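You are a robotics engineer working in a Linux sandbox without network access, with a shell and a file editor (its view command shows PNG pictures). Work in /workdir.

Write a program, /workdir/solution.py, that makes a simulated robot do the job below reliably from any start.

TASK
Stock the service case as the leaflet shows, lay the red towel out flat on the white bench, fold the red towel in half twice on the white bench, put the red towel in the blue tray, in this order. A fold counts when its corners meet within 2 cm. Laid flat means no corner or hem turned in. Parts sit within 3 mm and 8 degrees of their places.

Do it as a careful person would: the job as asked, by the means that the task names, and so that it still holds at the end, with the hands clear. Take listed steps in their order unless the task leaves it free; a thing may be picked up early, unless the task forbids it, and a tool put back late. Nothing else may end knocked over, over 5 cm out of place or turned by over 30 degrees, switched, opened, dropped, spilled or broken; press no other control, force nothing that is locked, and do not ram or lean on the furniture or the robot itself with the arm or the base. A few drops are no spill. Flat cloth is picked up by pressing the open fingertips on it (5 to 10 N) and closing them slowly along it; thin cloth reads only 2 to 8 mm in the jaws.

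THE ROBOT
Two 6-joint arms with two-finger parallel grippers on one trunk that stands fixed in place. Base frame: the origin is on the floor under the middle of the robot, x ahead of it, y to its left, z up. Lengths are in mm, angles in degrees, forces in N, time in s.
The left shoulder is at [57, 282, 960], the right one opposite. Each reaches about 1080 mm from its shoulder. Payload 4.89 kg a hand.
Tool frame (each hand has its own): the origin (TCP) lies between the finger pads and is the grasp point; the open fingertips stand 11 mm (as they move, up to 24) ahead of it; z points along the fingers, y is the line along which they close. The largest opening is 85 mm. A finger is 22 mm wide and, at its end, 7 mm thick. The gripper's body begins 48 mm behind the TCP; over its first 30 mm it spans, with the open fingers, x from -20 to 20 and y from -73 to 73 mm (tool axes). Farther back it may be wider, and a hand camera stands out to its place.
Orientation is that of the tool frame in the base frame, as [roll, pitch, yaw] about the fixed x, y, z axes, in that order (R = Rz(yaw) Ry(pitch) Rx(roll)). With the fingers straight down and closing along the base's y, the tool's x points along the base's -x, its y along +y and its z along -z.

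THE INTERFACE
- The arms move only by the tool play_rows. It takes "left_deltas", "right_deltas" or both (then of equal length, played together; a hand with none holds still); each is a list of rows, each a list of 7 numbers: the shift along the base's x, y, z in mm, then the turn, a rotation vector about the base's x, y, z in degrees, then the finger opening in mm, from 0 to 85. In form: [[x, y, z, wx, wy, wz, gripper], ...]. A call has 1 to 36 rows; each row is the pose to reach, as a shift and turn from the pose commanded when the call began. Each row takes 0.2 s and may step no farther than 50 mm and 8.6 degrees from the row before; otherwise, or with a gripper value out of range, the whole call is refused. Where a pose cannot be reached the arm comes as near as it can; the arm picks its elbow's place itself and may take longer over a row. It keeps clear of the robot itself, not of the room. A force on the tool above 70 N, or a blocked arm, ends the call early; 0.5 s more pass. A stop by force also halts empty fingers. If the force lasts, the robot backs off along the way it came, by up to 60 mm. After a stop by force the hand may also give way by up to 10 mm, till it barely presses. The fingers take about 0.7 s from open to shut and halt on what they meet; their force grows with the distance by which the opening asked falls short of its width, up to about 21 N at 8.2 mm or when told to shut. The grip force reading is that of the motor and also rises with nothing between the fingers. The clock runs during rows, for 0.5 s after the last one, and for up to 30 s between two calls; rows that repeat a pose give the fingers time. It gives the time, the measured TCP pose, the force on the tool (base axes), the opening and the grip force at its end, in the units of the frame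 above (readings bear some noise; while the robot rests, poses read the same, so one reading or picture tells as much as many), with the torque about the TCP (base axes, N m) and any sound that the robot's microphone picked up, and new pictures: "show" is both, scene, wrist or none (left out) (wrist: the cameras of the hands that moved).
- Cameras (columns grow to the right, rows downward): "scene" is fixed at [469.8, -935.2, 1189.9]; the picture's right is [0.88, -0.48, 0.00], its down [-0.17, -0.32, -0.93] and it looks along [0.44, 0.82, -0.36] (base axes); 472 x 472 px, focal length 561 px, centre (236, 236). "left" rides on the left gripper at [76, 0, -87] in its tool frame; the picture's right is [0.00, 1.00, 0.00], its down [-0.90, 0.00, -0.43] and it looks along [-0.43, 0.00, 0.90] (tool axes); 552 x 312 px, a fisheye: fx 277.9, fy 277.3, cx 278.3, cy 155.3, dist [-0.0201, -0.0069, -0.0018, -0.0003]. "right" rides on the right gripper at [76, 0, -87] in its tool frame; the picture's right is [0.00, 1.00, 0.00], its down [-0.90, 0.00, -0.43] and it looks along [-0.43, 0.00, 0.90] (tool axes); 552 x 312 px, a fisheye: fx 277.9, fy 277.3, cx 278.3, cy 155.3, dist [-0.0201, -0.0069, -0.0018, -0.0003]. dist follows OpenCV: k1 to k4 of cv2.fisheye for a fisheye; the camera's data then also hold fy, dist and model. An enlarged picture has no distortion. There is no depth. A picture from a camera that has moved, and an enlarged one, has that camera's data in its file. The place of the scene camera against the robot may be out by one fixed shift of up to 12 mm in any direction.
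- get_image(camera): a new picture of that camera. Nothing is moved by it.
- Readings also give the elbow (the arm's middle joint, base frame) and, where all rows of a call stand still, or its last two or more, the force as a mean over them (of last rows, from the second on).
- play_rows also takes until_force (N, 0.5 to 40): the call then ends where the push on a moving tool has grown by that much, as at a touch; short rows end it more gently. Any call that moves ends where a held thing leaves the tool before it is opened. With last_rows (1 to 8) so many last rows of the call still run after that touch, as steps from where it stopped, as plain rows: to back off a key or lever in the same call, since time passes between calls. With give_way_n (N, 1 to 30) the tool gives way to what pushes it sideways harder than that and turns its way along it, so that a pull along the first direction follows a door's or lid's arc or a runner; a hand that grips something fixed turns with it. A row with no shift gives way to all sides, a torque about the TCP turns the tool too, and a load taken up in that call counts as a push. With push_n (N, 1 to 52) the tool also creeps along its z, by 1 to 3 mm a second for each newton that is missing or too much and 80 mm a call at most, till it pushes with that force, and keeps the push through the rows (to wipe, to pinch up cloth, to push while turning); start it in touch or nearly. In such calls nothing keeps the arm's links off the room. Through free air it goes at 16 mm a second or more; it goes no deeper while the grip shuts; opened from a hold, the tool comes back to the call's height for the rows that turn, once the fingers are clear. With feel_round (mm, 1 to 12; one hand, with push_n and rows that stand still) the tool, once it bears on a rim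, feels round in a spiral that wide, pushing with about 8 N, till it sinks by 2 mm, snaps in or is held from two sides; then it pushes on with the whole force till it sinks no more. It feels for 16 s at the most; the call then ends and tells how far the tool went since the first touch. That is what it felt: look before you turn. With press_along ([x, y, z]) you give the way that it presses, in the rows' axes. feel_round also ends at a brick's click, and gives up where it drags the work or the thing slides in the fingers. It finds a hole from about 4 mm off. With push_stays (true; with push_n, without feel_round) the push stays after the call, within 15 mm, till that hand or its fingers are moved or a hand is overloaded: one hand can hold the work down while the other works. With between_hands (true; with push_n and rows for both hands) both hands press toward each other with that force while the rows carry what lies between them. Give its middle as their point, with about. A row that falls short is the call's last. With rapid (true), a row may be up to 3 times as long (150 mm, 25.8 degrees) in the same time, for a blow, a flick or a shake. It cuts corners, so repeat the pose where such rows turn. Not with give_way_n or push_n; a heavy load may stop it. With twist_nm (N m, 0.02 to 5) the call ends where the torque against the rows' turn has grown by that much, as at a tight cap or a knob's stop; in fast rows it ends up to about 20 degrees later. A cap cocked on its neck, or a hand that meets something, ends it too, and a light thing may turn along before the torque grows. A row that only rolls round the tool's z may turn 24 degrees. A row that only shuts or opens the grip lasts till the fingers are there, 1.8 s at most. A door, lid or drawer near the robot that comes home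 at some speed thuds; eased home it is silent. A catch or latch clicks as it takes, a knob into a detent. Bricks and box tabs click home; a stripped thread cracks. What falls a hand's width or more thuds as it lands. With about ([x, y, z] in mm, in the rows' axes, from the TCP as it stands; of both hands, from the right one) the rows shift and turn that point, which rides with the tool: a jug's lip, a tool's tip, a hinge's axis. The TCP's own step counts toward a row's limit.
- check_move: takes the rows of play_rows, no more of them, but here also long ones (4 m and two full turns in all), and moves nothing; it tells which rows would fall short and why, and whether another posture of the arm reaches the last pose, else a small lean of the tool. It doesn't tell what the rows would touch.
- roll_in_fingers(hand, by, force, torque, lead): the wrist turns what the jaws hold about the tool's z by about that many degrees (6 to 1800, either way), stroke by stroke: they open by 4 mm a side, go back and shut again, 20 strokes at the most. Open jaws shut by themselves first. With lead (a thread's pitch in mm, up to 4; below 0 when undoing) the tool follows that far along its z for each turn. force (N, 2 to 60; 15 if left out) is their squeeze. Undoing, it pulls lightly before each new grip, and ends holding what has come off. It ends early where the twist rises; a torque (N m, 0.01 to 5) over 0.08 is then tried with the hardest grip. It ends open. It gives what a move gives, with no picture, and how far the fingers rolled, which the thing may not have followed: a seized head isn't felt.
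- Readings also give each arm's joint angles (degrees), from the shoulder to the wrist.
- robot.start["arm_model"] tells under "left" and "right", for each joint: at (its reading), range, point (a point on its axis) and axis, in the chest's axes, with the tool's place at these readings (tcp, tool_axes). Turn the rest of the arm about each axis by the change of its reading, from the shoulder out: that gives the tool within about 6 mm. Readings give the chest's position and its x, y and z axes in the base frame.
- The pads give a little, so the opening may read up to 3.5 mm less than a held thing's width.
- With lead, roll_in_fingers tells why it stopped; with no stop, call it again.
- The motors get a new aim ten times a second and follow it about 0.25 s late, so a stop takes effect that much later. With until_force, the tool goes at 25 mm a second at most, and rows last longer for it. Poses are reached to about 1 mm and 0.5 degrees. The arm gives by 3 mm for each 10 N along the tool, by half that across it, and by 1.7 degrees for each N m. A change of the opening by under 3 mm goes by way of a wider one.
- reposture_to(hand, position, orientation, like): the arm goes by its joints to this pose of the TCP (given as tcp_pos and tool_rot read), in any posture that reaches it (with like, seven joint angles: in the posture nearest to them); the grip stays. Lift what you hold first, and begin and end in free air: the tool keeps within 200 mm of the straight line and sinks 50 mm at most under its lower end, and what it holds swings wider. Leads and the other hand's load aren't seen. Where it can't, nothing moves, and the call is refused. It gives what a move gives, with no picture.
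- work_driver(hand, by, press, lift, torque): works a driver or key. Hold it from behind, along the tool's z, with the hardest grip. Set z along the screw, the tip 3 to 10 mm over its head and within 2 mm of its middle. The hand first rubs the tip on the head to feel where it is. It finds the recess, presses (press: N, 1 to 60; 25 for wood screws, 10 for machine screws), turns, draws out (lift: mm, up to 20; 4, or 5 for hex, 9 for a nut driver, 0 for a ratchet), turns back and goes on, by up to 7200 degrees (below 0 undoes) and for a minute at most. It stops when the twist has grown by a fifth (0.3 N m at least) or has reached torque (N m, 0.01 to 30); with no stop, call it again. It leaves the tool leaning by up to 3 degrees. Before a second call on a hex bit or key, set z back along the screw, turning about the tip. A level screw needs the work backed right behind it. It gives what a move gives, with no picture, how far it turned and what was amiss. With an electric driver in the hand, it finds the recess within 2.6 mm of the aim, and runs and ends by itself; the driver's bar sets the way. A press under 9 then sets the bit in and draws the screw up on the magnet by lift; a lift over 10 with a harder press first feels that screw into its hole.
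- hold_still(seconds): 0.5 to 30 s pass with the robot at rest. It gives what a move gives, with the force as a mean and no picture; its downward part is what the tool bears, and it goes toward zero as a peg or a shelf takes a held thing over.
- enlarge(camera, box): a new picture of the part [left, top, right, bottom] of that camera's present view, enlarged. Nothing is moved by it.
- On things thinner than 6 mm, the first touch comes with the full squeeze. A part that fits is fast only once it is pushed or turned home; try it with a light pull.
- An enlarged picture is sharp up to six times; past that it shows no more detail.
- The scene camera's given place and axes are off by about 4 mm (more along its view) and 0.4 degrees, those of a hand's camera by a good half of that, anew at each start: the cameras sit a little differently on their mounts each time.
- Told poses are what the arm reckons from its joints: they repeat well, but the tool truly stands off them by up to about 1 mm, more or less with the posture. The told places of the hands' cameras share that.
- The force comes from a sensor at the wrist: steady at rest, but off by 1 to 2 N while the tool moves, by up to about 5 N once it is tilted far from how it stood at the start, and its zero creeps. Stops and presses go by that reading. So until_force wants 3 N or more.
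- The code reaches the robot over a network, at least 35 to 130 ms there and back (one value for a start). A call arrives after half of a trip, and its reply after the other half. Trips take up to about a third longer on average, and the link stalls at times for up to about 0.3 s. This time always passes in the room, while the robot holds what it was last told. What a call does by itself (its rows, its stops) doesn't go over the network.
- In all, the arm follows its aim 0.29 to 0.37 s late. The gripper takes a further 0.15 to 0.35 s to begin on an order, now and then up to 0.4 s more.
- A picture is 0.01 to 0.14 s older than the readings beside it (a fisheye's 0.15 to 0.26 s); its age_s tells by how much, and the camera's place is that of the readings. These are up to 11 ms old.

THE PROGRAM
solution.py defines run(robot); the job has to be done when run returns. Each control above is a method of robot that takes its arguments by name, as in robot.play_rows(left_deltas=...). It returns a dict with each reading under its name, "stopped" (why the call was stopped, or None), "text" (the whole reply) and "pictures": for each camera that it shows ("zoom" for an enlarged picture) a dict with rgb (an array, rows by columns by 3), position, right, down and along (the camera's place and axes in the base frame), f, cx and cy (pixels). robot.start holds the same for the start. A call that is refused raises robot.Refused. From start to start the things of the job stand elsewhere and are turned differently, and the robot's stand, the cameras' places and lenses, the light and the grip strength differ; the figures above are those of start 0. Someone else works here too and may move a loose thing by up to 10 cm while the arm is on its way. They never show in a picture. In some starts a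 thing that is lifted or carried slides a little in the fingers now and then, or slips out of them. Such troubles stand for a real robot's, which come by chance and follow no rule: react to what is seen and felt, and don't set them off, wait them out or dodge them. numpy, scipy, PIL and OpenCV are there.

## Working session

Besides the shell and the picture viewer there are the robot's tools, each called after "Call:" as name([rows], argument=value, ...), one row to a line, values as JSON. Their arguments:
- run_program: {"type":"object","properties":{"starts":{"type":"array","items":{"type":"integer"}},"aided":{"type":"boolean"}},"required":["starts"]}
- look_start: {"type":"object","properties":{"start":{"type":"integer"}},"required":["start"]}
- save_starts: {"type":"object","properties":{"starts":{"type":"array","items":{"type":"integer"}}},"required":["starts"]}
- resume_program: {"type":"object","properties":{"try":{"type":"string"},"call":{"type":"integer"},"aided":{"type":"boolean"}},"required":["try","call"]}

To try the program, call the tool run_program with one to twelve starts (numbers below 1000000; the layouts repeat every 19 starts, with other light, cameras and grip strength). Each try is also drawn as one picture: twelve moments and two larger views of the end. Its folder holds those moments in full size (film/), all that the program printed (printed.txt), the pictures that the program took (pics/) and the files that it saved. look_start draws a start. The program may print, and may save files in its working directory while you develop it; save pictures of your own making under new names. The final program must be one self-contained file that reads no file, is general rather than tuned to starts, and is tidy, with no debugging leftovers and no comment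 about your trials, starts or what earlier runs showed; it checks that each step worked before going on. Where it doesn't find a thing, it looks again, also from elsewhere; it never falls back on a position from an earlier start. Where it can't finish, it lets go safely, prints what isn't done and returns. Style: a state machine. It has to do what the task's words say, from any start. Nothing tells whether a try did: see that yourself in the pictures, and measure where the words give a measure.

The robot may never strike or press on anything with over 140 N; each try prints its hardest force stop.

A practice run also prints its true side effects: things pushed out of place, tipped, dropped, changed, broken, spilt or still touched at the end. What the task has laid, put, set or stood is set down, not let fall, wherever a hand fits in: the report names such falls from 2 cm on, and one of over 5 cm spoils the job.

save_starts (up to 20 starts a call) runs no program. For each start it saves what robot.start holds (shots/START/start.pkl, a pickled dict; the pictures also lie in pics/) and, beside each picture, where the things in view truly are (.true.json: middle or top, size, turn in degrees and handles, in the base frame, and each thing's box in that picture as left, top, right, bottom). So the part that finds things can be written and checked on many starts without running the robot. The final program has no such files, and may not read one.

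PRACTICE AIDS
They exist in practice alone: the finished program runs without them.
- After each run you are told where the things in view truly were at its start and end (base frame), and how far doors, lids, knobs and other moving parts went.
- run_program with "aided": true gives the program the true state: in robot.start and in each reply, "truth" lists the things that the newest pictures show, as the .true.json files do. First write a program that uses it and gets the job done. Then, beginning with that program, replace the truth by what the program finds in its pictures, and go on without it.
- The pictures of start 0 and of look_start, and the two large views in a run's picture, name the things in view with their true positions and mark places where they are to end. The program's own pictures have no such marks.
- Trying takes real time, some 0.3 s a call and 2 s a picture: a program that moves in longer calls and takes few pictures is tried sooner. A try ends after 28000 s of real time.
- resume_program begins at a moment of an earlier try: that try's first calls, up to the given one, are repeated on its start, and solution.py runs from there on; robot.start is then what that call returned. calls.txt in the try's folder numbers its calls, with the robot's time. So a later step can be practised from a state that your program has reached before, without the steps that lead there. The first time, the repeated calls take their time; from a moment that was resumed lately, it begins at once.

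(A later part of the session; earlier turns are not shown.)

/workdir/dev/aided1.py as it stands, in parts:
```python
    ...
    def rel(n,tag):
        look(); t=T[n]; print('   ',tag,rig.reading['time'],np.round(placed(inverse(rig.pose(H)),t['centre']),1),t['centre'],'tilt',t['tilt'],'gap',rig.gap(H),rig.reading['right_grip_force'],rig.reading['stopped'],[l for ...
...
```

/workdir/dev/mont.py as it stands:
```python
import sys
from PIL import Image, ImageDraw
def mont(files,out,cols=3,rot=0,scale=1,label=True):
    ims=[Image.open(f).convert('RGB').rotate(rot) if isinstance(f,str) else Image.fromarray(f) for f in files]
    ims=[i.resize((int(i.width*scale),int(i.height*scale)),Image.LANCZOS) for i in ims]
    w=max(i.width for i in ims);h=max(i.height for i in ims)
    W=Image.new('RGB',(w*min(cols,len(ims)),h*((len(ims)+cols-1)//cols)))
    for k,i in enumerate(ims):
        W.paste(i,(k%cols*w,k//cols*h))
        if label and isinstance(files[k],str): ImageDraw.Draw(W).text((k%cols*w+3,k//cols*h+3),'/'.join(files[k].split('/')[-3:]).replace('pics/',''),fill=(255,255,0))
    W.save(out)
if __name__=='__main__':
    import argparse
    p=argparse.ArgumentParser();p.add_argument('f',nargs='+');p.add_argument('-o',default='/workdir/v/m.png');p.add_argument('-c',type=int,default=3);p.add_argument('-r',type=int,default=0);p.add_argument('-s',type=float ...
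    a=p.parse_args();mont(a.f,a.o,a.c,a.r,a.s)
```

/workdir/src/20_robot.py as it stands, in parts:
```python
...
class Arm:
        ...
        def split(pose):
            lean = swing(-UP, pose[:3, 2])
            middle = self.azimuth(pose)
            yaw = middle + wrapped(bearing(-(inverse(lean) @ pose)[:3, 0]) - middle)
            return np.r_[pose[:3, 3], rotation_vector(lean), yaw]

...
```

Call:
run_program(starts=[0,1,2,4,5,6], aided=true)

```text
start 0: the program ran to its end; ended at 222 s after 223 calls; force stops 0; side effects: none; picture: runs/005_start0/film.png
truly, at the start (base frame, mm): service case middle [961.0, -314.0, 756.0], turned -79.0 degrees; belt carton middle [800.0, -22.0, 775.0], turned -78.0 degrees; rod oil bottle middle [721.0, -459.0, 778.0], turned 40.0 degrees; swab tube middle [913.0, -152.0, 781.0], turned -69.0 degrees; spare feed motor middle [811.0, -377.0, 769.0], turned -75.0 degrees; grease pot middle [824.0, -121.0, 758.0], turned 66.0 degrees; fuse carton middle [728.0, -394.0, 760.0], turned 48.0 degrees; flanged idler middle [607.0, -190.0, 749.0], turned 99.0 degrees; idler spring middle [670.0, -255.0, 761.0], turned 166.0 degrees; small tape roll middle [728.0, -159.0, 749.0], turned 157.0 degrees; red towel middle [759.0, 352.0, 760.0], its own corners [[718.0, 371.0, 741.0], [713.0, 229.0, 746.0], [801.0, 264.0, 773.0], [848.0, 452.0, 741.0]], 29% lying open; white bench top [945.0, 50.0, 740.0], turned -90.0 degrees; blue tray top [1090.0, 406.0, 744.0], turned -107.0 degrees; spring stand middle [655.0, -375.0, 749.0], turned 0.0 degrees
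truly, at the end (base frame, mm): service case middle [961.0, -314.0, 756.0], turned -79.0 degrees; belt carton middle [995.0, -243.0, 780.0], turned -79.0 degrees; rod oil bottle middle [1008.0, -305.0, 783.0], turned 40.0 degrees; swab tube middle [1019.0, -368.0, 786.0], turned -70.0 degrees; spare feed motor middle [948.0, -251.0, 774.0], turned -76.0 degrees; grease pot middle [961.0, -314.0, 763.0], turned 66.0 degrees; fuse carton middle [973.0, -377.0, 765.0], turned 101.0 degrees; flanged idler middle [903.0, -260.0, 766.0], turned 118.0 degrees; idler spring middle [915.0, -323.0, 766.0], turned 165.0 degrees; small tape roll middle [927.0, -386.0, 766.0], turned 143.0 degrees; red towel middle [759.0, 352.0, 760.0], its own corners [[718.0, 371.0, 741.0], [713.0, 229.0, 746.0], [801.0, 264.0, 773.0], [848.0, 452.0, 741.0]], 29% lying open; white bench top [945.0, 50.0, 740.0], turned -90.0 degrees; blue tray top [1090.0, 406.0, 744.0], turned -107.0 degrees; case leaflet middle [1177.0, -245.0, 873.0], turned -91.0 degrees; spring stand middle [655.0, -375.0, 749.0], turned 0.0 degrees
15.9] [948.0, -251.0, 774.0] tilt 0 gap 30.8 20.8 stopped in row 8 (right hand): the force on the tool changed by as much as was asked; the commanded pose now lies on the row's line, as far along as the tool got []
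    END [-0.3 -0.7 34. ] [745.0, 803.0] 0
small tape roll 14.8 lean 30 err [ 1.   0.2 -0.8]
    err [0.5 0.  0.4] [-0.5 -0.5  0.3]
    grip 161.0 [ 2.5 -0.6 18.9] [728.0, -160.0, 749.0] tilt 0 gap 42.8 20.4 None []
    lift 162.7 [ 2.5 -0.3 18.3] [728.0, -159.0, 854.0] tilt 0 gap 42.8 21.3 None []
    carry 165.1 [ 2.9 -0.4 18.3] [927.0, -387.0, 865.0] tilt 0 gap 42.8 20.2 None []
    hover 166.5 [ 2.6  0.  18.8] [927.0, -385.0, 801.0] tilt 0 gap 42.8 20.8 None []
    dz [ 0.1  0.4 12.5] [ 0.4  0.2 -0.2]
    down 171.8 [ 2.5 -0.7 17.9] [927.0, -386.0, 778.0] tilt 1 gap 42.4 20.9 stopped in row 6 (right hand): the force on the tool changed by as much as was asked; the commanded pose now lies on the row's line, as far along as the tool got []
    END [ 0.  -1.1 26. ] [757.0, 776.0] 0
idler spring 19.0 lean 0 err [-0.1  0.   0.2]
    err [0.4 0.3 0.2] [-0.5  0.6  0.4]
    grip 184.2 [-0.5 -0.5 17.3] [670.0, -255.0, 761.0] tilt 0 gap 14.4 20.1 None []
    lift 185.9 [ 0.5 -0.3 14.9] [669.0, -255.0, 868.0] tilt 0 gap 14.4 20.6 None []
    carry 188.0 [ 0.4 -0.4 15.3] [915.0, -324.0, 866.0] tilt 0 gap 14.4 20.6 None []
    hover 189.4 [-0.4 -0.4 15. ] [915.0, -323.0, 804.0] tilt 0 gap 14.4 21.0 None []
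    dz [-0.2  0.3 -1.2] [0.2 0.3 1. ]
    down 195.3 [-0.3 -0.3 14.8] [915.0, -323.0, 766.0] tilt 0 gap 14.4 20.6 stopped in row 8 (right hand): the force on the tool changed by as much as was asked; the commanded pose now lies on the row's line, as far along as the tool got []
    END [ 0.1  0.1 26. ] [745.0, 787.0] 0
flanged idler 18.1 lean 8 err [-0.7 -0.5  0.7]
    err [0.7 0.  0.2] [-0.5 -0.4  0.4]
    grip 208.3 [-0.2 -0.6 18.1] [607.0, -191.0, 749.0] tilt 0 gap 25.2 21.0 None []
    lift 210.0 [ 0.4  0.4 17.7] [607.0, -190.0, 853.0] tilt 0 gap 25.2 20.8 None []
    carry 212.2 [ 0.3 -0.6 17.4] [903.0, -260.0, 865.0] tilt 0 gap 25.2 20.7 None []
    hover 213.6 [ 0.1 -0.2 17.7] [903.0, -260.0, 801.0] tilt 1 gap 25.2 20.7 None []
    dz [ 0.1 -0.4 16.2] [ 0.5  0.2 -0.2]
    down 218.8 [ 0.2 -0.4 17.6] [903.0, -261.0, 781.0] tilt 1 gap 25.2 20.0 stopped in row 6 (right hand): the force on the tool changed by as much as was asked; the commanded pose now lies on the row's line, as far along as the tool got []
    END [-0.1  0.4 26. ] [757.0, 775.0] 0

start 1: the program ran to its end; ended at 225 s after 223 calls; force stops 0; side effects: none; picture: runs/005_start1/film.png
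truly, at the start (base frame, mm): service case middle [914.0, -401.0, 756.0], turned 98.0 degrees; belt carton middle [660.0, -487.0, 775.0], turned -102.0 degrees; rod oil bottle middle [696.0, -93.0, 778.0], turned 159.0 degrees; swab tube middle [813.0, -169.0, 781.0], turned -68.0 degrees; spare feed motor middle [883.0, -123.0, 769.0], turned -146.0 degrees; grease pot middle [774.0, -358.0, 758.0], turned -99.0 degrees; fuse carton middle [648.0, -161.0, 760.0], turned 15.0 degrees; flanged idler middle [754.0, -468.0, 749.0], turned -153.0 degrees; idler spring middle [725.0, -166.0, 761.0], turned 46.0 degrees; small tape roll middle [713.0, -272.0, 749.0], turned 177.0 degrees; red towel middle [751.0, 323.0, 760.0], its own corners [[713.0, 338.0, 741.0], [693.0, 201.0, 742.0], [776.0, 234.0, 776.0], [816.0, 439.0, 741.0]], 34% lying open; white bench top [945.0, 50.0, 740.0], turned -90.0 degrees; blue tray top [1107.0, 302.0, 744.0], turned -85.0 degrees; spring stand middle [655.0, -375.0, 749.0], turned 0.0 degrees
truly, at the end (base frame, mm): service case middle [914.0, -401.0, 756.0], turned 98.0 degrees; belt carton middle [876.0, -471.0, 780.0], turned 98.0 degrees; rod oil bottle middle [868.0, -408.0, 783.0], turned 129.0 degrees; swab tube middle [859.0, -345.0, 786.0], turned -68.0 degrees; spare feed motor middle [923.0, -465.0, 774.0], turned -146.0 degrees; grease pot middle [914.0, -401.0, 763.0], turned -99.0 degrees; fuse carton middle [904.0, -338.0, 765.0], turned 98.0 degrees; flanged idler middle [970.0, -458.0, 766.0], turned -154.0 degrees; idler spring middle [961.0, -395.0, 766.0], turned 46.0 degrees; small tape roll middle [952.0, -331.0, 766.0], turned -169.0 degrees; red towel middle [751.0, 323.0, 760.0], its own corners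 [[713.0, 338.0, 741.0], [693.0, 201.0, 742.0], [776.0, 234.0, 776.0], [816.0, 439.0, 741.0]], 34% lying open; white bench top [945.0, 50.0, 740.0], turned -90.0 degrees; blue tray top [1107.0, 302.0, 744.0], turned -85.0 degrees; case leaflet middle [1168.0, -205.0, 873.0], turned -88.0 degrees; spring stand middle [655.0, -375.0, 749.0], turned 0.0 degrees
23.0, -465.0, 774.0] tilt 0 gap 30.4 26.4 stopped in row 8 (right hand): the force on the tool changed by as much as was asked; the commanded pose now lies on the row's line, as far along as the tool got []
    END [-0.6 -0.  34. ] [745.0, 803.0] 0
small tape roll 13.8 lean 8 err [-0.4 -0.5 -0.1]
    err [ 0.   0.5 -0.1] [ 0.   0.2 -0. ]
    grip 161.3 [ 0.  -0.3 15.3] [713.0, -273.0, 750.0] tilt 0 gap 42.8 26.6 None []
    lift 163.1 [ 0.7 -0.2 15.9] [713.0, -272.0, 854.0] tilt 0 gap 42.8 26.7 None []
    carry 165.2 [ 0.2 -0.1 16.6] [951.0, -331.0, 864.0] tilt 0 gap 42.8 26.5 None []
    hover 166.6 [-0.3 -0.3 16.1] [953.0, -331.0, 802.0] tilt 0 gap 42.8 26.6 None []
    dz [ 0.4 -0.3 13.7] [ 0.2  0.  -0.6]
    down 172.2 [ 0.3  0.3 15.8] [952.0, -331.0, 779.0] tilt 0 gap 42.8 26.5 stopped in row 6 (right hand): the force on the tool changed by as much as was asked; the commanded pose now lies on the row's line, as far along as the tool got []
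    END [ 0.  -0.4 26. ] [757.0, 776.0] 0
idler spring 18.4 lean 8 err [-0.1  0.1  1.2]
    err [ 0.4  0.  -0.5] [-0.6  0.5 -0.4]
    grip 185.1 [-0.1 -0.4 18.2] [725.0, -166.0, 761.0] tilt 0 gap 14.4 26.5 None []
    lift 186.9 [ 0.3  0.3 17.3] [725.0, -166.0, 867.0] tilt 0 gap 14.4 26.7 None []
    carry 189.3 [ 0.6 -0.1 18.9] [960.0, -395.0, 865.0] tilt 0 gap 14.4 26.7 None []
    hover 190.8 [ 0.2  0.1 18.2] [961.0, -394.0, 801.0] tilt 0 gap 14.4 27.0 None []
    dz [-0.2 -0.6  0.5] [ 0.5 -0.1  1.3]
    down 196.9 [-0.3  0.  18. ] [961.0, -395.0, 766.0] tilt 0 gap 14.4 26.1 stopped in row 8 (right hand): the force on the tool changed by as much as was asked; the commanded pose now lies on the row's line, as far along as the tool got []
    END [-0.6 -0.4 26. ] [745.0, 787.0] 0
flanged idler 18.1 lean 8 err [-0.4  0.3  0.1]
    err [ 0.6 -0.3 -0. ] [ 0.2  0.4 -0.1]
    grip 210.1 [ 0.6 -0.2 17.3] [754.0, -468.0, 749.0] tilt 0 gap 24.4 26.5 None []
    lift 211.8 [-0.3 -0.7 17.5] [754.0, -469.0, 854.0] tilt 0 gap 24.4 26.7 None []
    carry 213.7 [ 0.2 -0.7 17.6] [970.0, -458.0, 865.0] tilt 0 gap 24.4 27.6 None []
    hover 215.4 [-0.4  0.3 17.6] [970.0, -458.0, 801.0] tilt 1 gap 24.4 26.1 None []
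    dz [ 0.3 -0.1  1. ] [0.3 0.  1.5]
    down 221.5 [ 0.1 -0.1 17.5] [970.0, -458.0, 766.0] tilt 0 gap 23.9 26.5 stopped in row 8 (right hand): the force on the tool changed by as much as was asked; the commanded pose now lies on the row's line, as far along as the tool got []
    END [-0.2 -0.5 26. ] [757.0, 775.0] 0

start 2: the program ran to its end; ended at 207 s after 225 calls; force stops 0; side effects: none; picture: runs/005_start2/film.png
truly, at the start (base frame, mm): service case middle [938.0, -344.0, 756.0], turned -61.0 degrees; belt carton middle [722.0, -295.0, 775.0], turned -151.0 degrees; rod oil bottle middle [694.0, -157.0, 778.0], turned 46.0 degrees; swab tube middle [752.0, -240.0, 781.0], turned -96.0 degrees; spare feed motor middle [642.0, -364.0, 769.0], turned 174.0 degrees; grease pot middle [786.0, -523.0, 758.0], turned 148.0 degrees; fuse carton middle [645.0, -311.0, 760.0], turned -91.0 degrees; flanged idler middle [692.0, -407.0, 749.0], turned 58.0 degrees; idler spring middle [771.0, -437.0, 761.0], turned -177.0 degrees; small tape roll middle [674.0, -537.0, 749.0], turned 51.0 degrees; red towel middle [735.0, 224.0, 761.0], its own corners [[712.0, 249.0, 742.0], [665.0, 132.0, 741.0], [698.0, 138.0, 771.0], [831.0, 353.0, 743.0]], 27% lying open; white bench top [945.0, -50.0, 740.0], turned -90.0 degrees; blue tray top [995.0, 208.0, 744.0], turned -73.0 degrees; spring stand middle [655.0, -475.0, 749.0], turned 0.0 degrees
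truly, at the end (base frame, mm): service case middle [938.0, -344.0, 756.0], turned -61.0 degrees; belt carton middle [946.0, -261.0, 787.0], turned 119.0 degrees; rod oil bottle middle [979.0, -322.0, 783.0], turned 45.0 degrees; swab tube middle [1010.0, -377.0, 786.0], turned -141.0 degrees; spare feed motor middle [907.0, -288.0, 774.0], turned -178.0 degrees; grease pot middle [938.0, -344.0, 763.0], turned 163.0 degrees; fuse carton middle [970.0, -400.0, 765.0], turned -61.0 degrees; flanged idler middle [865.0, -310.0, 766.0], turned 64.0 degrees; idler spring middle [896.0, -367.0, 766.0], turned -177.0 degrees; small tape roll middle [928.0, -422.0, 766.0], turned 66.0 degrees; red towel middle [735.0, 224.0, 761.0], its own corners [[712.0, 249.0, 742.0], [665.0, 132.0, 741.0], [698.0, 138.0, 771.0], [831.0, 353.0, 743.0]], 27% lying open; white bench top [945.0, -50.0, 740.0], turned -90.0 degrees; blue tray top [995.0, 208.0, 744.0], turned -73.0 degrees; spring stand middle [655.0, -475.0, 749.0], turned 0.0 degrees; case leaflet middle [1169.0, -405.0, 873.0], turned -90.0 degrees
1] [907.0, -288.0, 787.0] tilt 0 gap 30.4 20.7 stopped in row 5 (right hand): the force on the tool changed by as much as was asked; the commanded pose now lies on the row's line, as far along as the tool got []
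    END [ 0.  0. 34.] [745.0, 803.0] 0
small tape roll 14.8 lean 22 err [-1.1 -0.4 -0.3]
    err [0.2 0.1 1. ] [-0.6  0.5 -0.1]
    grip 149.5 [ 0.6 -0.3 17.1] [674.0, -537.0, 750.0] tilt 0 gap 42.9 20.5 None []
    lift 151.0 [ 1.2 -0.1 17.3] [674.0, -537.0, 855.0] tilt 1 gap 42.9 20.7 None []
    carry 153.2 [ 0.8 -0.4 17.3] [929.0, -423.0, 866.0] tilt 0 gap 42.9 20.9 None []
    hover 154.5 [ 0.6  0.1 17.3] [929.0, -423.0, 802.0] tilt 0 gap 42.9 20.7 None []
    dz [ 0.3 -0.3 13.2] [ 0.1  0.1 -0.4]
    down 159.5 [ 0.7  0.2 17.4] [929.0, -423.0, 779.0] tilt 1 gap 42.9 20.6 stopped in row 6 (right hand): the force on the tool changed by as much as was asked; the commanded pose now lies on the row's line, as far along as the tool got []
    END [-0.6  0.4 26. ] [757.0, 776.0] 0
idler spring 19.0 lean 0 err [-0.4 -0.2 -0.6]
    err [0.  0.1 0.7] [ 0.5 -0.5  0.6]
    grip 171.0 [ 0.5 -0.5 17.6] [771.0, -438.0, 761.0] tilt 0 gap 14.9 20.4 None []
    lift 172.5 [ 0.3 -0.1 16.9] [771.0, -437.0, 866.0] tilt 0 gap 14.9 20.5 None []
    carry 174.2 [-0.1  0.2 17.3] [897.0, -366.0, 864.0] tilt 1 gap 14.9 21.2 None []
    hover 175.5 [ 1.  -0.4 18.2] [896.0, -367.0, 801.0] tilt 1 gap 14.9 20.5 None []
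    dz [ 0.1 -0.   1.1] [ 0.2 -0.2  1.3]
    down 180.9 [ 0.9 -0.2 17.1] [896.0, -367.0, 766.0] tilt 0 gap 14.9 20.9 stopped in row 8 (right hand): the force on the tool changed by as much as was asked; the commanded pose now lies on the row's line, as far along as the tool got []
    END [-0.2 -0.9 26. ] [745.0, 787.0] 0
flanged idler 18.3 lean 0 err [ 1.2 -1.3 -0.3]
    err [-0.4  1.7  0.2] [-0.8 -0.2  0.5]
    grip 194.3 [-0.9  0.2 16.5] [692.0, -407.0, 749.0] tilt 0 gap 24.8 21.1 None []
    lift 195.9 [-1.   0.1 16. ] [693.0, -407.0, 854.0] tilt 0 gap 24.8 20.8 None []
    carry 197.5 [-0.6 -0.7 16.2] [867.0, -311.0, 864.0] tilt 0 gap 24.8 20.9 None []
    hover 198.8 [-1.5  0.  16.6] [867.0, -311.0, 801.0] tilt 0 gap 24.8 21.1 None []
    dz [-0.3  0.6 16.8] [ 0.3 -0.8  1. ]
    down 203.6 [-1.4  0.2 16.8] [867.0, -310.0, 781.0] tilt 0 gap 24.8 21.0 stopped in row 5 (right hand): the force on the tool changed by as much as was asked; the commanded pose now lies on the row's line, as far along as the tool got []
    END [-1.1 -0.4 26. ] [757.0, 775.0] 0

start 4: the program ran to its end; ended at 215 s after 220 calls; force stops 0; side effects: none; picture: runs/005_start4/film.png
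truly, at the start (base frame, mm): service case middle [973.0, -327.0, 756.0], turned -90.0 degrees; belt carton middle [668.0, -299.0, 775.0], turned -82.0 degrees; rod oil bottle middle [727.0, -502.0, 778.0], turned -81.0 degrees; swab tube middle [809.0, -198.0, 781.0], turned -79.0 degrees; spare feed motor middle [844.0, -319.0, 769.0], turned 168.0 degrees; grease pot middle [812.0, -20.0, 758.0], turned 72.0 degrees; fuse carton middle [708.0, -120.0, 760.0], turned -168.0 degrees; flanged idler middle [741.0, -347.0, 749.0], turned -152.0 degrees; idler spring middle [728.0, 28.0, 761.0], turned 138.0 degrees; small tape roll middle [708.0, -203.0, 749.0], turned 125.0 degrees; red towel middle [744.0, 381.0, 759.0], its own corners [[711.0, 394.0, 741.0], [708.0, 256.0, 748.0], [761.0, 292.0, 772.0], [832.0, 489.0, 741.0]], 27% lying open; white bench top [945.0, 50.0, 740.0], turned -90.0 degrees; blue tray top [990.0, 341.0, 744.0], turned -97.0 degrees; spring stand middle [655.0, -375.0, 749.0], turned 0.0 degrees
truly, at the end (base frame, mm): service case middle [973.0, -327.0, 756.0], turned -90.0 degrees; belt carton middle [1020.0, -263.0, 780.0], turned -90.0 degrees; rod oil bottle middle [1020.0, -327.0, 783.0], turned -95.0 degrees; swab tube middle [1019.0, -391.0, 786.0], turned -79.0 degrees; spare feed motor middle [973.0, -263.0, 774.0], turned 168.0 degrees; grease pot middle [973.0, -327.0, 763.0], turned 72.0 degrees; fuse carton middle [973.0, -391.0, 765.0], turned -90.0 degrees; flanged idler middle [927.0, -263.0, 766.0], turned -153.0 degrees; idler spring middle [926.0, -327.0, 766.0], turned 138.0 degrees; small tape roll middle [925.0, -390.0, 766.0], turned 95.0 degrees; red towel middle [744.0, 381.0, 759.0], its own corners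 [[711.0, 394.0, 741.0], [708.0, 256.0, 748.0], [761.0, 292.0, 772.0], [832.0, 489.0, 741.0]], 27% lying open; white bench top [945.0, 50.0, 740.0], turned -90.0 degrees; blue tray top [990.0, 341.0, 744.0], turned -97.0 degrees; case leaflet middle [1169.0, -280.0, 873.0], turned -90.0 degrees; spring stand middle [655.0, -375.0, 749.0], turned 0.0 degrees
 0.2  0.2 15.9] [973.0, -263.0, 774.0] tilt 0 gap 30.4 25.2 stopped in row 8 (right hand): the force on the tool changed by as much as was asked; the commanded pose now lies on the row's line, as far along as the tool got []
    END [ 0.  0. 34.] [745.0, 803.0] 0
small tape roll 14.2 lean 22 err [-0.8  0.1  0.6]
    err [0.3 0.2 0.1] [-0.3 -0.5 -0.8]
    grip 154.7 [ 1.   0.5 16.6] [708.0, -203.0, 750.0] tilt 0 gap 42.9 25.1 None []
    lift 156.4 [ 0.3 -0.2 17. ] [709.0, -203.0, 855.0] tilt 1 gap 42.9 24.7 None []
    carry 158.6 [ 1.1  0.2 17.8] [926.0, -392.0, 866.0] tilt 0 gap 42.9 24.0 None []
    hover 160.0 [ 0.9  0.1 17.3] [927.0, -390.0, 802.0] tilt 0 gap 42.9 25.0 None []
    dz [ 0.4  0.  12.7] [ 0.7 -0.1 -0.1]
    down 165.4 [ 0.3 -0.6 17. ] [927.0, -392.0, 779.0] tilt 2 gap 42.9 24.7 stopped in row 6 (right hand): the force on the tool changed by as much as was asked; the commanded pose now lies on the row's line, as far along as the tool got []
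    END [-1. -1. 26.] [757.0, 776.0] 0
idler spring 19.0 lean 0 err [-0.3  0.7  0.7]
    err [ 0.3  0.  -0.1] [ 0.2  0.  -0.1]
    grip 176.7 [ 0.2 -0.1 16.9] [728.0, 28.0, 761.0] tilt 0 gap 14.4 24.1 None []
    lift 178.3 [-0.2  0.  16.7] [728.0, 28.0, 866.0] tilt 0 gap 14.4 24.8 None []
    carry 181.1 [-0.6 -0.4 16.6] [926.0, -328.0, 866.0] tilt 1 gap 14.4 24.9 None []
    hover 182.6 [-0.2 -0.2 16.8] [927.0, -327.0, 801.0] tilt 0 gap 14.4 24.7 None []
    dz [-0.2  0.2  1. ] [-0.8 -0.8  0.8]
    down 188.5 [-0.1 -0.2 17. ] [926.0, -327.0, 766.0] tilt 0 gap 14.4 25.2 stopped in row 8 (right hand): the force on the tool changed by as much as was asked; the commanded pose now lies on the row's line, as far along as the tool got []
    END [ 0.  0. 26.] [745.0, 787.0] 0
flanged idler 18.3 lean 0 err [-0.1  0.  -0.4]
    err [ 0.3 -0.1  0.4] [ 0.1 -0.8 -0. ]
    grip 201.3 [ 0.  -0.3 16.4] [741.0, -348.0, 749.0] tilt 0 gap 24.3 24.9 None []
    lift 203.0 [-0.3  0.  16.3] [741.0, -347.0, 853.0] tilt 0 gap 24.3 24.5 None []
    carry 204.8 [-0.9 -0.  17.2] [927.0, -263.0, 864.0] tilt 0 gap 24.3 25.0 None []
    hover 206.2 [ 0.  -0.  16.3] [926.0, -263.0, 801.0] tilt 0 gap 24.3 25.3 None []
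    dz [0.4 0.2 1.6] [ 0.3 -0.7  0.7]
    down 212.2 [-0.6 -0.2 16.6] [927.0, -263.0, 766.0] tilt 0 gap 24.3 24.9 stopped in row 8 (right hand): the force on the tool changed by as much as was asked; the commanded pose now lies on the row's line, as far along as the tool got []
    END [ 0.  1. 26.] [757.0, 775.0] 0

start 5: the program ran to its end; ended at 219 s after 222 calls; force stops 0; side effects: none; picture: runs/005_start5/film.png
truly, at the start (base frame, mm): service case middle [927.0, -224.0, 756.0], turned 4.0 degrees; belt carton middle [738.0, -247.0, 775.0], turned -77.0 degrees; rod oil bottle middle [764.0, -6.0, 778.0], turned -99.0 degrees; swab tube middle [741.0, -93.0, 781.0], turned -95.0 degrees; spare feed motor middle [729.0, 106.0, 769.0], turned 139.0 degrees; grease pot middle [930.0, -44.0, 758.0], turned 55.0 degrees; fuse carton middle [670.0, -86.0, 760.0], turned 8.0 degrees; flanged idler middle [654.0, -216.0, 749.0], turned 178.0 degrees; idler spring middle [818.0, -359.0, 761.0], turned 37.0 degrees; small tape roll middle [700.0, -362.0, 749.0], turned 107.0 degrees; red towel middle [752.0, 443.0, 758.0], its own corners [[726.0, 466.0, 741.0], [698.0, 340.0, 741.0], [761.0, 384.0, 756.0], [822.0, 563.0, 741.0]], 28% lying open; white bench top [945.0, 150.0, 740.0], turned -90.0 degrees; blue tray top [1109.0, 449.0, 744.0], turned -84.0 degrees; spring stand middle [655.0, -275.0, 749.0], turned 0.0 degrees
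truly, at the end (base frame, mm): service case middle [927.0, -224.0, 756.0], turned 4.0 degrees; belt carton middle [860.0, -181.0, 780.0], turned 4.0 degrees; rod oil bottle middle [923.0, -177.0, 783.0], turned -99.0 degrees; swab tube middle [988.0, -172.0, 786.0], turned -95.0 degrees; spare feed motor middle [863.0, -228.0, 774.0], turned -146.0 degrees; grease pot middle [927.0, -223.0, 763.0], turned 135.0 degrees; fuse carton middle [990.0, -219.0, 765.0], turned 4.0 degrees; flanged idler middle [866.0, -275.0, 766.0], turned 117.0 degrees; idler spring middle [930.0, -270.0, 766.0], turned -23.0 degrees; small tape roll middle [993.0, -266.0, 766.0], turned 164.0 degrees; red towel middle [752.0, 443.0, 758.0], its own corners [[726.0, 466.0, 741.0], [698.0, 340.0, 741.0], [761.0, 384.0, 756.0], [822.0, 563.0, 741.0]], 28% lying open; white bench top [945.0, 150.0, 740.0], turned -90.0 degrees; blue tray top [1109.0, 449.0, 744.0], turned -84.0 degrees; spring stand middle [655.0, -275.0, 749.0], turned 0.0 degrees; case leaflet middle [1158.0, -173.0, 873.0], turned -93.0 degrees
14.7] [863.0, -227.0, 774.0] tilt 0 gap 30.8 43.9 stopped in row 8 (right hand): the force on the tool changed by as much as was asked; the commanded pose now lies on the row's line, as far along as the tool got []
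    END [-0.1  0.5 34. ] [745.0, 803.0] 0
small tape roll 12.2 lean 22 err [0.4 0.4 0.3]
    err [-0.3 -0.2 -0.2] [-0.3 -0.1  0.9]
    grip 155.0 [ 1.5  0.2 18.1] [700.0, -362.0, 750.0] tilt 0 gap 42.1 43.7 None []
    lift 156.6 [ 1.5  0.8 18.2] [700.0, -362.0, 853.0] tilt 0 gap 42.1 43.0 None []
    carry 159.6 [ 0.9 -0.2 19.5] [995.0, -264.0, 864.0] tilt 1 gap 42.1 43.6 None []
    hover 161.1 [ 0.4  0.9 19.5] [994.0, -265.0, 800.0] tilt 0 gap 42.1 43.7 None []
    dz [-0.3 -0.7 13.7] [-1.1 -1.2  0.1]
    down 166.4 [ 0.9  0.5 18.9] [994.0, -266.0, 778.0] tilt 0 gap 42.1 43.5 stopped in row 6 (right hand): the force on the tool changed by as much as was asked; the commanded pose now lies on the row's line, as far along as the tool got []
    END [-1.1  0.5 26. ] [757.0, 776.0] 0
idler spring 18.4 lean 0 err [-0.3  0.4  0.8]
    err [ 0.3  0.1 -0.3] [ 0.   0.  -0.4]
    grip 180.0 [ 0.1  1.  16.6] [818.0, -358.0, 761.0] tilt 0 gap 14.9 43.7 None []
    lift 181.7 [-0.3  1.1 16.5] [818.0, -358.0, 867.0] tilt 1 gap 14.9 43.8 None []
    carry 184.3 [-0.1  0.8 16.3] [930.0, -271.0, 865.0] tilt 0 gap 14.9 44.1 None []
    hover 185.6 [-0.5  0.1 16.4] [931.0, -271.0, 802.0] tilt 0 gap 14.9 44.0 None []
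    dz [0.1 0.2 0.9] [ 0.4 -0.8 -0.1]
    down 191.6 [ 0.7  0.  16.9] [930.0, -270.0, 766.0] tilt 0 gap 14.9 43.8 stopped in row 8 (right hand): the force on the tool changed by as much as was asked; the commanded pose now lies on the row's line, as far along as the tool got []
    END [-0.2  0.9 26. ] [745.0, 787.0] 0
flanged idler 17.0 lean 8 err [-0.4  0.2 -0. ]
    err [ 0.2 -0.5  0.1] [0.1 0.2 0.1]
    grip 204.3 [ 0.2  0.5 17.3] [654.0, -216.0, 749.0] tilt 1 gap 24.3 44.0 None []
    lift 205.9 [ 0.6  0.7 17.1] [654.0, -215.0, 854.0] tilt 0 gap 24.3 43.6 None []
    carry 208.7 [ 0.8  0.5 16.8] [866.0, -275.0, 865.0] tilt 1 gap 24.3 43.9 None []
    hover 210.1 [ 0.3  0.2 16.9] [868.0, -275.0, 802.0] tilt 1 gap 24.3 44.2 None []
    dz [-0.6 -0.2  0.8] [0.  0.4 1.3]
    down 215.9 [ 0.8  0.2 17.2] [866.0, -275.0, 766.0] tilt 0 gap 24.3 44.0 stopped in row 8 (right hand): the force on the tool changed by as much as was asked; the commanded pose now lies on the row's line, as far along as the tool got []
    END [-0.4  0.4 26. ] [757.0, 775.0] 0

start 6: the program ran to its end; ended at 205 s after 217 calls; force stops 0; side effects: none; picture: runs/005_start6/film.png
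truly, at the start (base frame, mm): service case middle [967.0, -349.0, 756.0], turned 90.0 degrees; belt carton middle [715.0, -457.0, 775.0], turned -79.0 degrees; rod oil bottle middle [829.0, -471.0, 778.0], turned -118.0 degrees; swab tube middle [885.0, -149.0, 781.0], turned -75.0 degrees; spare feed motor middle [662.0, -487.0, 769.0], turned -104.0 degrees; grease pot middle [818.0, -370.0, 758.0], turned -28.0 degrees; fuse carton middle [904.0, -62.0, 760.0], turned 157.0 degrees; flanged idler middle [730.0, -62.0, 749.0], turned -160.0 degrees; idler spring middle [704.0, -318.0, 761.0], turned -51.0 degrees; small tape roll middle [648.0, -237.0, 749.0], turned -89.0 degrees; red towel middle [757.0, 378.0, 760.0], its own corners [[733.0, 397.0, 741.0], [716.0, 263.0, 745.0], [772.0, 313.0, 771.0], [815.0, 507.0, 741.0]], 25% lying open; white bench top [945.0, 50.0, 740.0], turned -90.0 degrees; blue tray top [1097.0, 399.0, 744.0], turned -119.0 degrees; spring stand middle [655.0, -375.0, 749.0], turned 0.0 degrees
truly, at the end (base frame, mm): service case middle [967.0, -349.0, 756.0], turned 90.0 degrees; belt carton middle [921.0, -409.0, 787.0], turned 90.0 degrees; rod oil bottle middle [920.0, -350.0, 783.0], turned -168.0 degrees; swab tube middle [920.0, -286.0, 786.0], turned -76.0 degrees; spare feed motor middle [967.0, -414.0, 774.0], turned -103.0 degrees; grease pot middle [967.0, -350.0, 763.0], turned -28.0 degrees; fuse carton middle [967.0, -286.0, 765.0], turned 90.0 degrees; flanged idler middle [1014.0, -413.0, 766.0], turned -157.0 degrees; idler spring middle [1014.0, -350.0, 766.0], turned -51.0 degrees; small tape roll middle [1013.0, -286.0, 766.0], turned -68.0 degrees; red towel middle [757.0, 378.0, 760.0], its own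 corners [[733.0, 397.0, 741.0], [716.0, 263.0, 745.0], [772.0, 313.0, 771.0], [815.0, 507.0, 741.0]], 25% lying open; white bench top [945.0, 50.0, 740.0], turned -90.0 degrees; blue tray top [1097.0, 399.0, 744.0], turned -119.0 degrees; case leaflet middle [1172.0, -249.0, 873.0], turned -88.0 degrees; spring stand middle [655.0, -375.0, 749.0], turned 0.0 degrees
16.3] [967.0, -414.0, 774.0] tilt 0 gap 30.4 29.9 stopped in row 8 (right hand): the force on the tool changed by as much as was asked; the commanded pose now lies on the row's line, as far along as the tool got []
    END [-1.  0. 34.] [745.0, 803.0] 0
small tape roll 13.2 lean 22 err [-0.7  0.5  0.1]
    err [0.6 0.2 0.6] [0.3 0.4 0.6]
    grip 147.2 [ 1.7 -0.5 17.4] [648.0, -237.0, 750.0] tilt 0 gap 42.8 29.6 None []
    lift 148.8 [ 2.1 -0.7 17.2] [647.0, -238.0, 854.0] tilt 1 gap 42.8 29.8 None []
    carry 151.5 [ 3.  -0.8 18. ] [1013.0, -286.0, 864.0] tilt 1 gap 42.8 28.6 None []
    hover 152.8 [ 2.8 -0.8 18.3] [1013.0, -286.0, 801.0] tilt 1 gap 42.8 29.5 None []
    dz [0.5 0.7 1.7] [-0.1  0.7  1.2]
    down 158.3 [ 2.5 -1.6 17.2] [1014.0, -286.0, 767.0] tilt 0 gap 42.8 28.8 stopped in row 8 (right hand): the force on the tool changed by as much as was asked; the commanded pose now lies on the row's line, as far along as the tool got []
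    END [-1.  1. 26.] [757.0, 776.0] 0
idler spring 17.6 lean 15 err [-0.4  0.   0.7]
    err [ 0.5  0.2 -0.1] [-0.9  0.1  0.2]
    grip 170.6 [ 0.9 -1.  19.6] [704.0, -318.0, 761.0] tilt 0 gap 14.5 30.2 None []
    lift 172.2 [ 0.5 -0.5 19.8] [704.0, -319.0, 866.0] tilt 0 gap 14.5 30.3 None []
    carry 174.7 [-0.2 -0.7 19.7] [1016.0, -350.0, 864.0] tilt 1 gap 14.5 30.1 None []
    hover 176.2 [-0.1 -0.8 19.9] [1015.0, -350.0, 801.0] tilt 0 gap 14.5 29.8 None []
    dz [-0.3  0.6  1.1] [-0.1  0.5  0.9]
    down 181.9 [-0.2 -1.6 19.8] [1015.0, -350.0, 766.0] tilt 0 gap 14.5 29.8 stopped in row 8 (right hand): the force on the tool changed by as much as was asked; the commanded pose now lies on the row's line, as far along as the tool got []
    END [-1.  0. 26.] [745.0, 787.0] 0
flanged idler 17.3 lean 15 err [-0.1  0.5  0.1]
    err [ 0.2 -0.1  0. ] [ 0.2 -0.1  0. ]
    grip 191.2 [ 1.1 -0.8 18.3] [730.0, -63.0, 749.0] tilt 0 gap 24.0 29.8 None []
    lift 192.8 [ 0.7 -0.7 18.2] [730.0, -63.0, 854.0] tilt 0 gap 24.0 29.8 None []
    carry 195.7 [ 1.7 -1.7 18.9] [1013.0, -414.0, 865.0] tilt 0 gap 24.0 29.5 None []
    hover 197.0 [ 1.5 -1.  18.2] [1014.0, -414.0, 801.0] tilt 3 gap 23.6 29.9 None []
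    dz [ 0.1  0.4 15.9] [ 0.2  1.  -0.1]
    down 201.9 [ 0.9 -1.3 18.4] [1014.0, -414.0, 781.0] tilt 3 gap 23.6 30.1 stopped in row 5 (right hand): the force on the tool changed by as much as was asked; the commanded pose now lies on the row's line, as far along as the tool got []
    END [ 0.  0. 26.] [757.0, 775.0] 0
```

```bash
cd /workdir; python3 - <<'EOF'
import re,glob,numpy as np
for f in sorted(glob.glob('runs/005_*/printed.txt')):
    print(f); o=''
    for l in open(f):
        if l[0]!=' ': o=l[:32].strip(); rel=[]; ti=[]
        if 'MOVED' in l: print(l)
        m=re.match(r'\s+(grip|lift|carry|hover|down) \S+ \[(.*?)\].*tilt (\d+) gap (\S+) (\S+) (.*)',l)
        if m:
            rel.append(np.array(m[2].split(),float)); ti.append(int(m[3])); gap=m[4]
            if not m[6].endswith('[]') or (m[1]!='down' and not m[6].startswith('None')): print('   !!',l)
        if 'dz' in l: dz=l.split(']')[0].split()[-1]
        if 'END' in l: print('  ',o,'gap',gap,'slide',(rel[3]-rel[0]).round(1),ti,'dz',dz,l.split(']',1)[1].strip())
EOF
```

```text
runs/005_start0/printed.txt
   swab tube 17.2 lean 22 err [-0.5 gap 19.6 slide [ 0.  -0.6  0. ] [0, 0, 0, 0, 0] dz 15. [745.0, 827.0] 0
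   rod oil bottle 17.2 lean 22 err gap 26.0 slide [-0.1  0.6 -0.2] [0, 0, 0, 0, 0] dz 0.3 [745.0, 821.0] 0
   belt carton -12.1 lean 30 err [ gap 50.0 slide [ 1.3 -0.1  3.5] [0, 0, 1, 1, 1] dz 5.9 [745.0, 815.0] 0
   fuse carton 17.8 lean 8 err [-0. gap 36.0 slide [ 0.4 -0.5  0.4] [0, 0, 0, 0, 0] dz 0.6 [745.0, 785.0] 0
   grease pot 18.4 lean 8 err [-0. gap 39.2 slide [-0.2  0.1  0.3] [0, 0, 0, 0, 0] dz 1.1 [745.0, 782.0] 0
   spare feed motor 18.4 lean 8 err gap 30.8 slide [ 0.   0.  -0.1] [0, 0, 1, 0, 0] dz 1.5 [745.0, 803.0] 0
   small tape roll 14.8 lean 30 err gap 42.4 slide [ 0.1  0.6 -0.1] [0, 0, 0, 0, 1] dz 12.5 [757.0, 776.0] 0
   idler spring 19.0 lean 0 err [-0 gap 14.4 slide [ 0.1  0.1 -2.3] [0, 0, 0, 0, 0] dz -1.2 [745.0, 787.0] 0
   flanged idler 18.1 lean 8 err [- gap 25.2 slide [ 0.3  0.4 -0.4] [0, 0, 0, 1, 1] dz 16.2 [757.0, 775.0] 0
runs/005_start1/printed.txt
   swab tube 19.0 lean 0 err [-0.1 gap 19.6 slide [0.3 0.  0. ] [0, 1, 1, 0, 0] dz 0.6 [745.0, 827.0] 0
   rod oil bottle 18.7 lean 0 err [ gap 26.0 slide [-0.7 -0.2  0.5] [0, 0, 0, 0, 0] dz 1. [745.0, 821.0] 0
   belt carton 17.4 lean 0 err [ 0. gap 22.0 slide [-0.4 -0.4 -0.4] [0, 1, 1, 0, 1] dz 1.6 [745.0, 815.0] 0
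   fuse carton 18.2 lean 0 err [-0. gap 36.0 slide [ 0.2 -0.4  0.4] [0, 0, 0, 0, 0] dz 14.5 [745.0, 785.0] 0
   grease pot 19.0 lean 0 err [ 0.1 gap 38.8 slide [ 0.5 -0.1  3.5] [0, 0, 0, 0, 0] dz 4.1 [745.0, 782.0] 0
   spare feed motor 19.0 lean 0 err gap 30.4 slide [ 0.2 -0.9  4.2] [0, 0, 0, 0, 0] dz 5.1 [745.0, 803.0] 0
   small tape roll 13.8 lean 8 err gap 42.8 slide [-0.3  0.   0.8] [0, 0, 0, 0, 0] dz 13.7 [757.0, 776.0] 0
   idler spring 18.4 lean 8 err [-0 gap 14.4 slide [0.3 0.5 0. ] [0, 0, 0, 0, 0] dz 0.5 [745.0, 787.0] 0
   flanged idler 18.1 lean 8 err [- gap 23.9 slide [-1.   0.5  0.3] [0, 0, 0, 1, 0] dz 1. [757.0, 775.0] 0
runs/005_start2/printed.txt
   swab tube 17.3 lean 15 err [-0.1 gap 19.5 slide [ 0.1 -0.6  0.3] [0, 0, 0, 0, 0] dz 1. [745.0, 827.0] 0
   rod oil bottle 18.0 lean 8 err [ gap 26.1 slide [-0.1  0.5  0.3] [0, 0, 0, 0, 0] dz 1.1 [745.0, 821.0] 0
   belt carton 16.9 lean 15 err [-0 gap 22.1 slide [1.2 0.9 7.6] [0, 6, 6, 6, 6] dz 21.1 [745.0, 828.0] 21
   fuse carton -14.3 lean 8 err [-0 gap 36.0 slide [0.4 0.1 0.1] [0, 0, 0, 0, 0] dz 15.9 [745.0, 785.0] 0
   grease pot 18.9 lean 0 err [ 0.6 gap 39.3 slide [ 0.  -0.2  0.4] [0, 1, 1, 1, 0] dz 1.6 [745.0, 782.0] 0
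   spare feed motor 18.9 lean 0 err gap 30.4 slide [-0.6 -0.5  2.3] [0, 0, 0, 0, 0] dz 18. [745.0, 803.0] 0
   small tape roll 14.8 lean 22 err gap 42.9 slide [0.  0.4 0.2] [0, 1, 0, 0, 1] dz 13.2 [757.0, 776.0] 0
   idler spring 19.0 lean 0 err [-0 gap 14.9 slide [0.5 0.1 0.6] [0, 0, 1, 1, 0] dz 1.1 [745.0, 787.0] 0
   flanged idler 18.3 lean 0 err [ gap 24.8 slide [-0.6 -0.2  0.1] [0, 0, 0, 0, 0] dz 16.8 [757.0, 775.0] 0
runs/005_start4/printed.txt
   swab tube 17.2 lean 22 err [-0.7 gap 19.2 slide [ 0.2 -0.1  0.2] [0, 0, 0, 0, 1] dz 1.4 [745.0, 827.0] 0
   rod oil bottle 17.1 lean 22 err gap 25.6 slide [-0.5 -0.2  0. ] [0, 0, 0, 0, 0] dz 1.2 [745.0, 821.0] 0
   belt carton -12.6 lean 30 err [- gap 49.9 slide [0.5 0.4 0.3] [0, 0, 0, 0, 0] dz 1.1 [745.0, 815.0] 0
   fuse carton 17.6 lean 8 err [-0. gap 35.8 slide [0.  0.5 0. ] [0, 0, 0, 0, 0] dz 1.1 [745.0, 785.0] 0
   grease pot 18.4 lean 8 err [-0.5 gap 39.0 slide [-0.2  0.5 -0.4] [0, 0, 0, 0, 0] dz 0.8 [745.0, 782.0] 0
   spare feed motor 17.8 lean 8 err gap 30.4 slide [-0.3  0.2  0. ] [0, 1, 0, 0, 0] dz 1.4 [745.0, 803.0] 0
   small tape roll 14.2 lean 22 err gap 42.9 slide [-0.1 -0.4  0.7] [0, 1, 0, 0, 2] dz 12.7 [757.0, 776.0] 0
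   idler spring 19.0 lean 0 err [-0 gap 14.4 slide [-0.4 -0.1 -0.1] [0, 0, 1, 0, 0] dz 1. [745.0, 787.0] 0
   flanged idler 18.3 lean 0 err [- gap 24.3 slide [ 0.   0.3 -0.1] [0, 0, 0, 0, 0] dz 1.6 [757.0, 775.0] 0
runs/005_start5/printed.txt
   swab tube 17.2 lean 22 err [-0.1 gap 19.7 slide [-0.6  0.3  0.6] [0, 0, 0, 0, 0] dz 1. [745.0, 827.0] 0
   rod oil bottle 18.4 lean 8 err [ gap 25.7 slide [ 0.2 -0.1  0.2] [0, 1, 1, 1, 1] dz 1. [745.0, 821.0] 0
   belt carton 18.2 lean 0 err [ 0. gap 21.9 slide [-1.3  0.6  0.7] [0, 0, 1, 0, 0] dz 0.6 [745.0, 815.0] 0
   fuse carton -14.8 lean 30 err [- gap 18.1 slide [0.4 0.  0.8] [1, 1, 1, 1, 0] dz 0.8 [745.0, 785.0] 0
   grease pot 17.0 lean 15 err [-0. gap 39.7 slide [-1.3 -0.6 -0.3] [0, 1, 1, 0, 0] dz 14.9 [745.0, 782.0] 0
   spare feed motor 18.2 lean 0 err gap 30.8 slide [-1.  -0.1  0.4] [0, 0, 0, 1, 0] dz 1.6 [745.0, 803.0] 0
   small tape roll 12.2 lean 22 err gap 42.1 slide [-1.1  0.7  1.4] [0, 0, 1, 0, 0] dz 13.7 [757.0, 776.0] 0
   idler spring 18.4 lean 0 err [-0 gap 14.9 slide [-0.6 -0.9 -0.2] [0, 1, 0, 0, 0] dz 0.9 [745.0, 787.0] 0
   flanged idler 17.0 lean 8 err [- gap 24.3 slide [ 0.1 -0.3 -0.4] [1, 0, 1, 1, 0] dz 0.8 [757.0, 775.0] 0
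runs/005_start6/printed.txt
   swab tube 19.0 lean 0 err [-0.8 gap 19.2 slide [1. 0. 0.] [0, 1, 0, 0, 0] dz 0.9 [745.0, 827.0] 0
   rod oil bottle 18.6 lean 0 err [ gap 25.7 slide [-0.2 -0.3 -0.5] [0, 0, 1, 0, 1] dz 14.1 [745.0, 821.0] 0
   belt carton 17.3 lean 0 err [-0. gap 21.9 slide [ 0.8 -0.1  0.3] [0, 0, 0, 0, 0] dz 16.5 [745.0, 828.0] 21
   fuse carton 17.0 lean 8 err [-0. gap 36.0 slide [-0.8 -0.5  0.7] [0, 0, 1, 0, 0] dz 16. [745.0, 785.0] 0
   grease pot 18.4 lean 8 err [-0.2 gap 39.3 slide [0.5 0.1 1.4] [0, 1, 0, 0, 0] dz 1.7 [745.0, 782.0] 0
   spare feed motor 18.3 lean 8 err gap 30.4 slide [ 0.  -0.4  0.5] [0, 0, 1, 0, 0] dz 1.8 [745.0, 803.0] 0
   small tape roll 13.2 lean 22 err gap 42.8 slide [ 1.1 -0.3  0.9] [0, 1, 1, 1, 0] dz 1.7 [757.0, 776.0] 0
   idler spring 17.6 lean 15 err [- gap 14.5 slide [-1.   0.2  0.3] [0, 0, 1, 0, 0] dz 1.1 [745.0, 787.0] 0
   flanged idler 17.3 lean 15 err [ gap 23.6 slide [ 0.4 -0.2 -0.1] [0, 0, 0, 3, 3] dz 15.9 [757.0, 775.0] 0
```

```bash
cd /workdir/runs/005_start2/pics; Z=($(ls *zoom.png)); python3 /workdir/dev/mont.py -r 180 -c 5 -s 0.62 ${Z[1]} ${Z[3]} ${Z[5]} ${Z[7]} ${Z[9]} ${Z[11]} ${Z[13]} ${Z[15]} ${Z[17]} ${Z[16]}; cat ${Z[1]%png}json
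```

```text
{"position": [909.7, -377.3, 906.5], "right": [0.0018, 1.0, 0.0017], "down": [0.7579, -0.0025, 0.6523], "along": [0.6523, 0.0002, -0.758], "f": 639.2, "cx": 276.7, "cy": 111.7, "age_s": 0.213}
```

View /workdir/v/m.png

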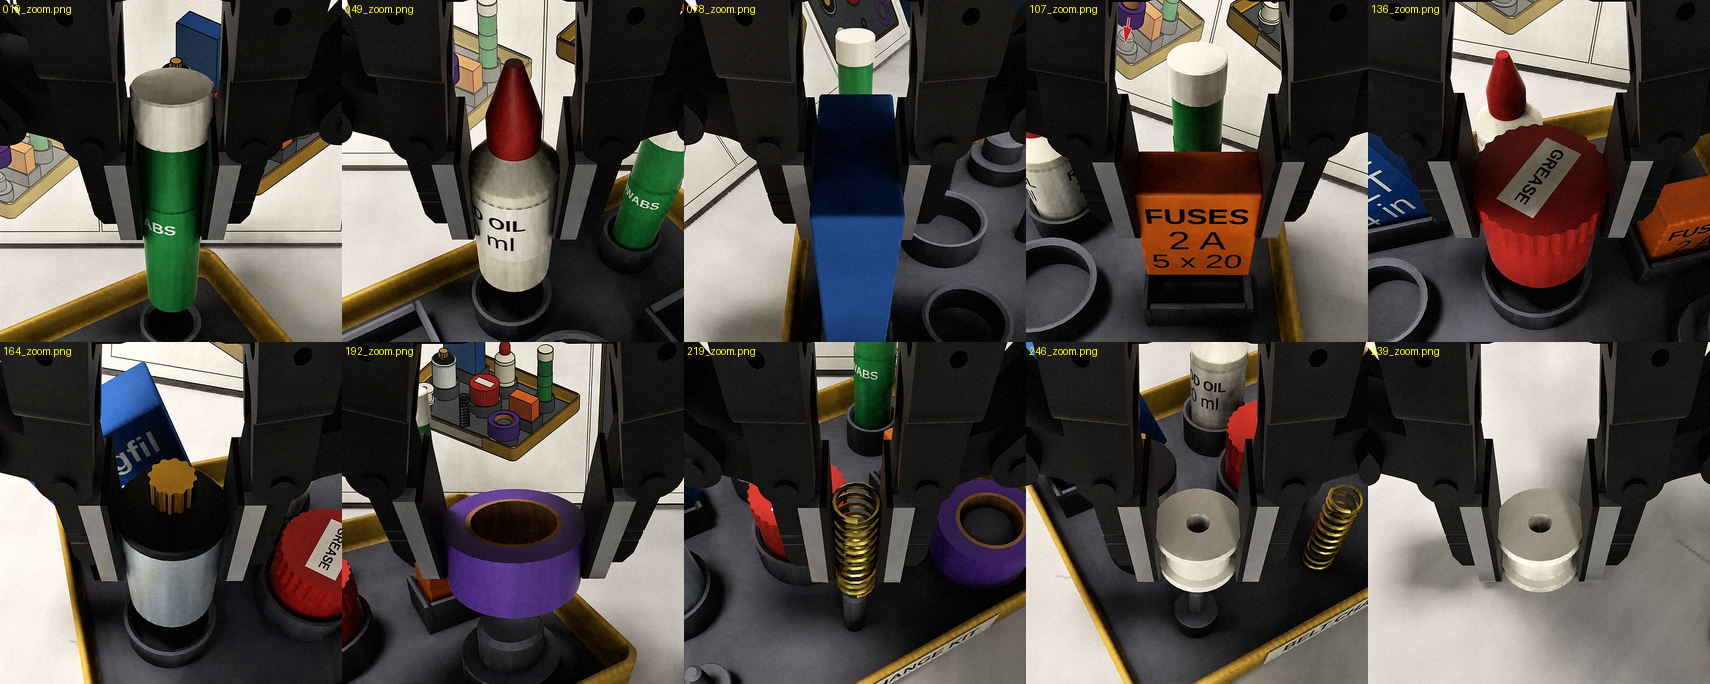

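```bash
cd /workdir; python3 - <<'EOF'
import json,numpy as np
by={1:50,4:50,15:-50,13:50,10:-50,5:150,16:50,2:-50,7:-50,12:-100,9:50}
def tri(obs):
    A=np.zeros((3,3));b=np.zeros(3);L=[]
    for s,u,v in obs:
        c=json.load(open(f'shots/{s}/pics/000_scene.json')); p=np.array(c['position'])-[0,by[s],0]
        d=np.array(c['along'])+(u-236)/c['f']*np.array(c['right'])+(v-236)/c['f']*np.array(c['down']); d/=np.linalg.norm(d)
        M=np.eye(3)-np.outer(d,d);A+=M;b+=M@p;L.append((M,p))
    x=np.linalg.solve(A,b); return x.round(),[round(np.linalg.norm(M@(x-p))) for M,p in L]
print('cab front top near bench',tri([(1,880-472,198),(4,876-472,660-472),(15,351,633-472),(13,893-472,244),(10,856-472,795-472),(5,1384-944,790-472)]))
print('leaflet top left',tri([(2,1261-944,136),(7,784-472,141),(12,318,158),(13,801-472,178),(15,141,634-472),(4,662-472,651-472)]))
print('leaflet bottom right',tri([(2,1384-944,279),(7,913-472,293),(12,436,314),(13,877-472,309),(9,431,785-472),(15,255,694-472)]))
print('leaflet top right',tri([(12,470,180),(13,922-472,195),(15,224,625-472),(4,752-472,646-472)]))
EOF
```

```text
cab front top near bench (array([ 825., -764.,  963.]), [31, 4, 18, 18, 2, 7])
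leaflet top left (array([1219., -110., 1012.]), [24, 0, 11, 14, 15, 9])
leaflet bottom right (array([1077., -540.,  752.]), [24, 11, 20, 16, 18, 17])
leaflet top right (array([1201., -519., 1010.]), [11, 10, 9, 13])
```

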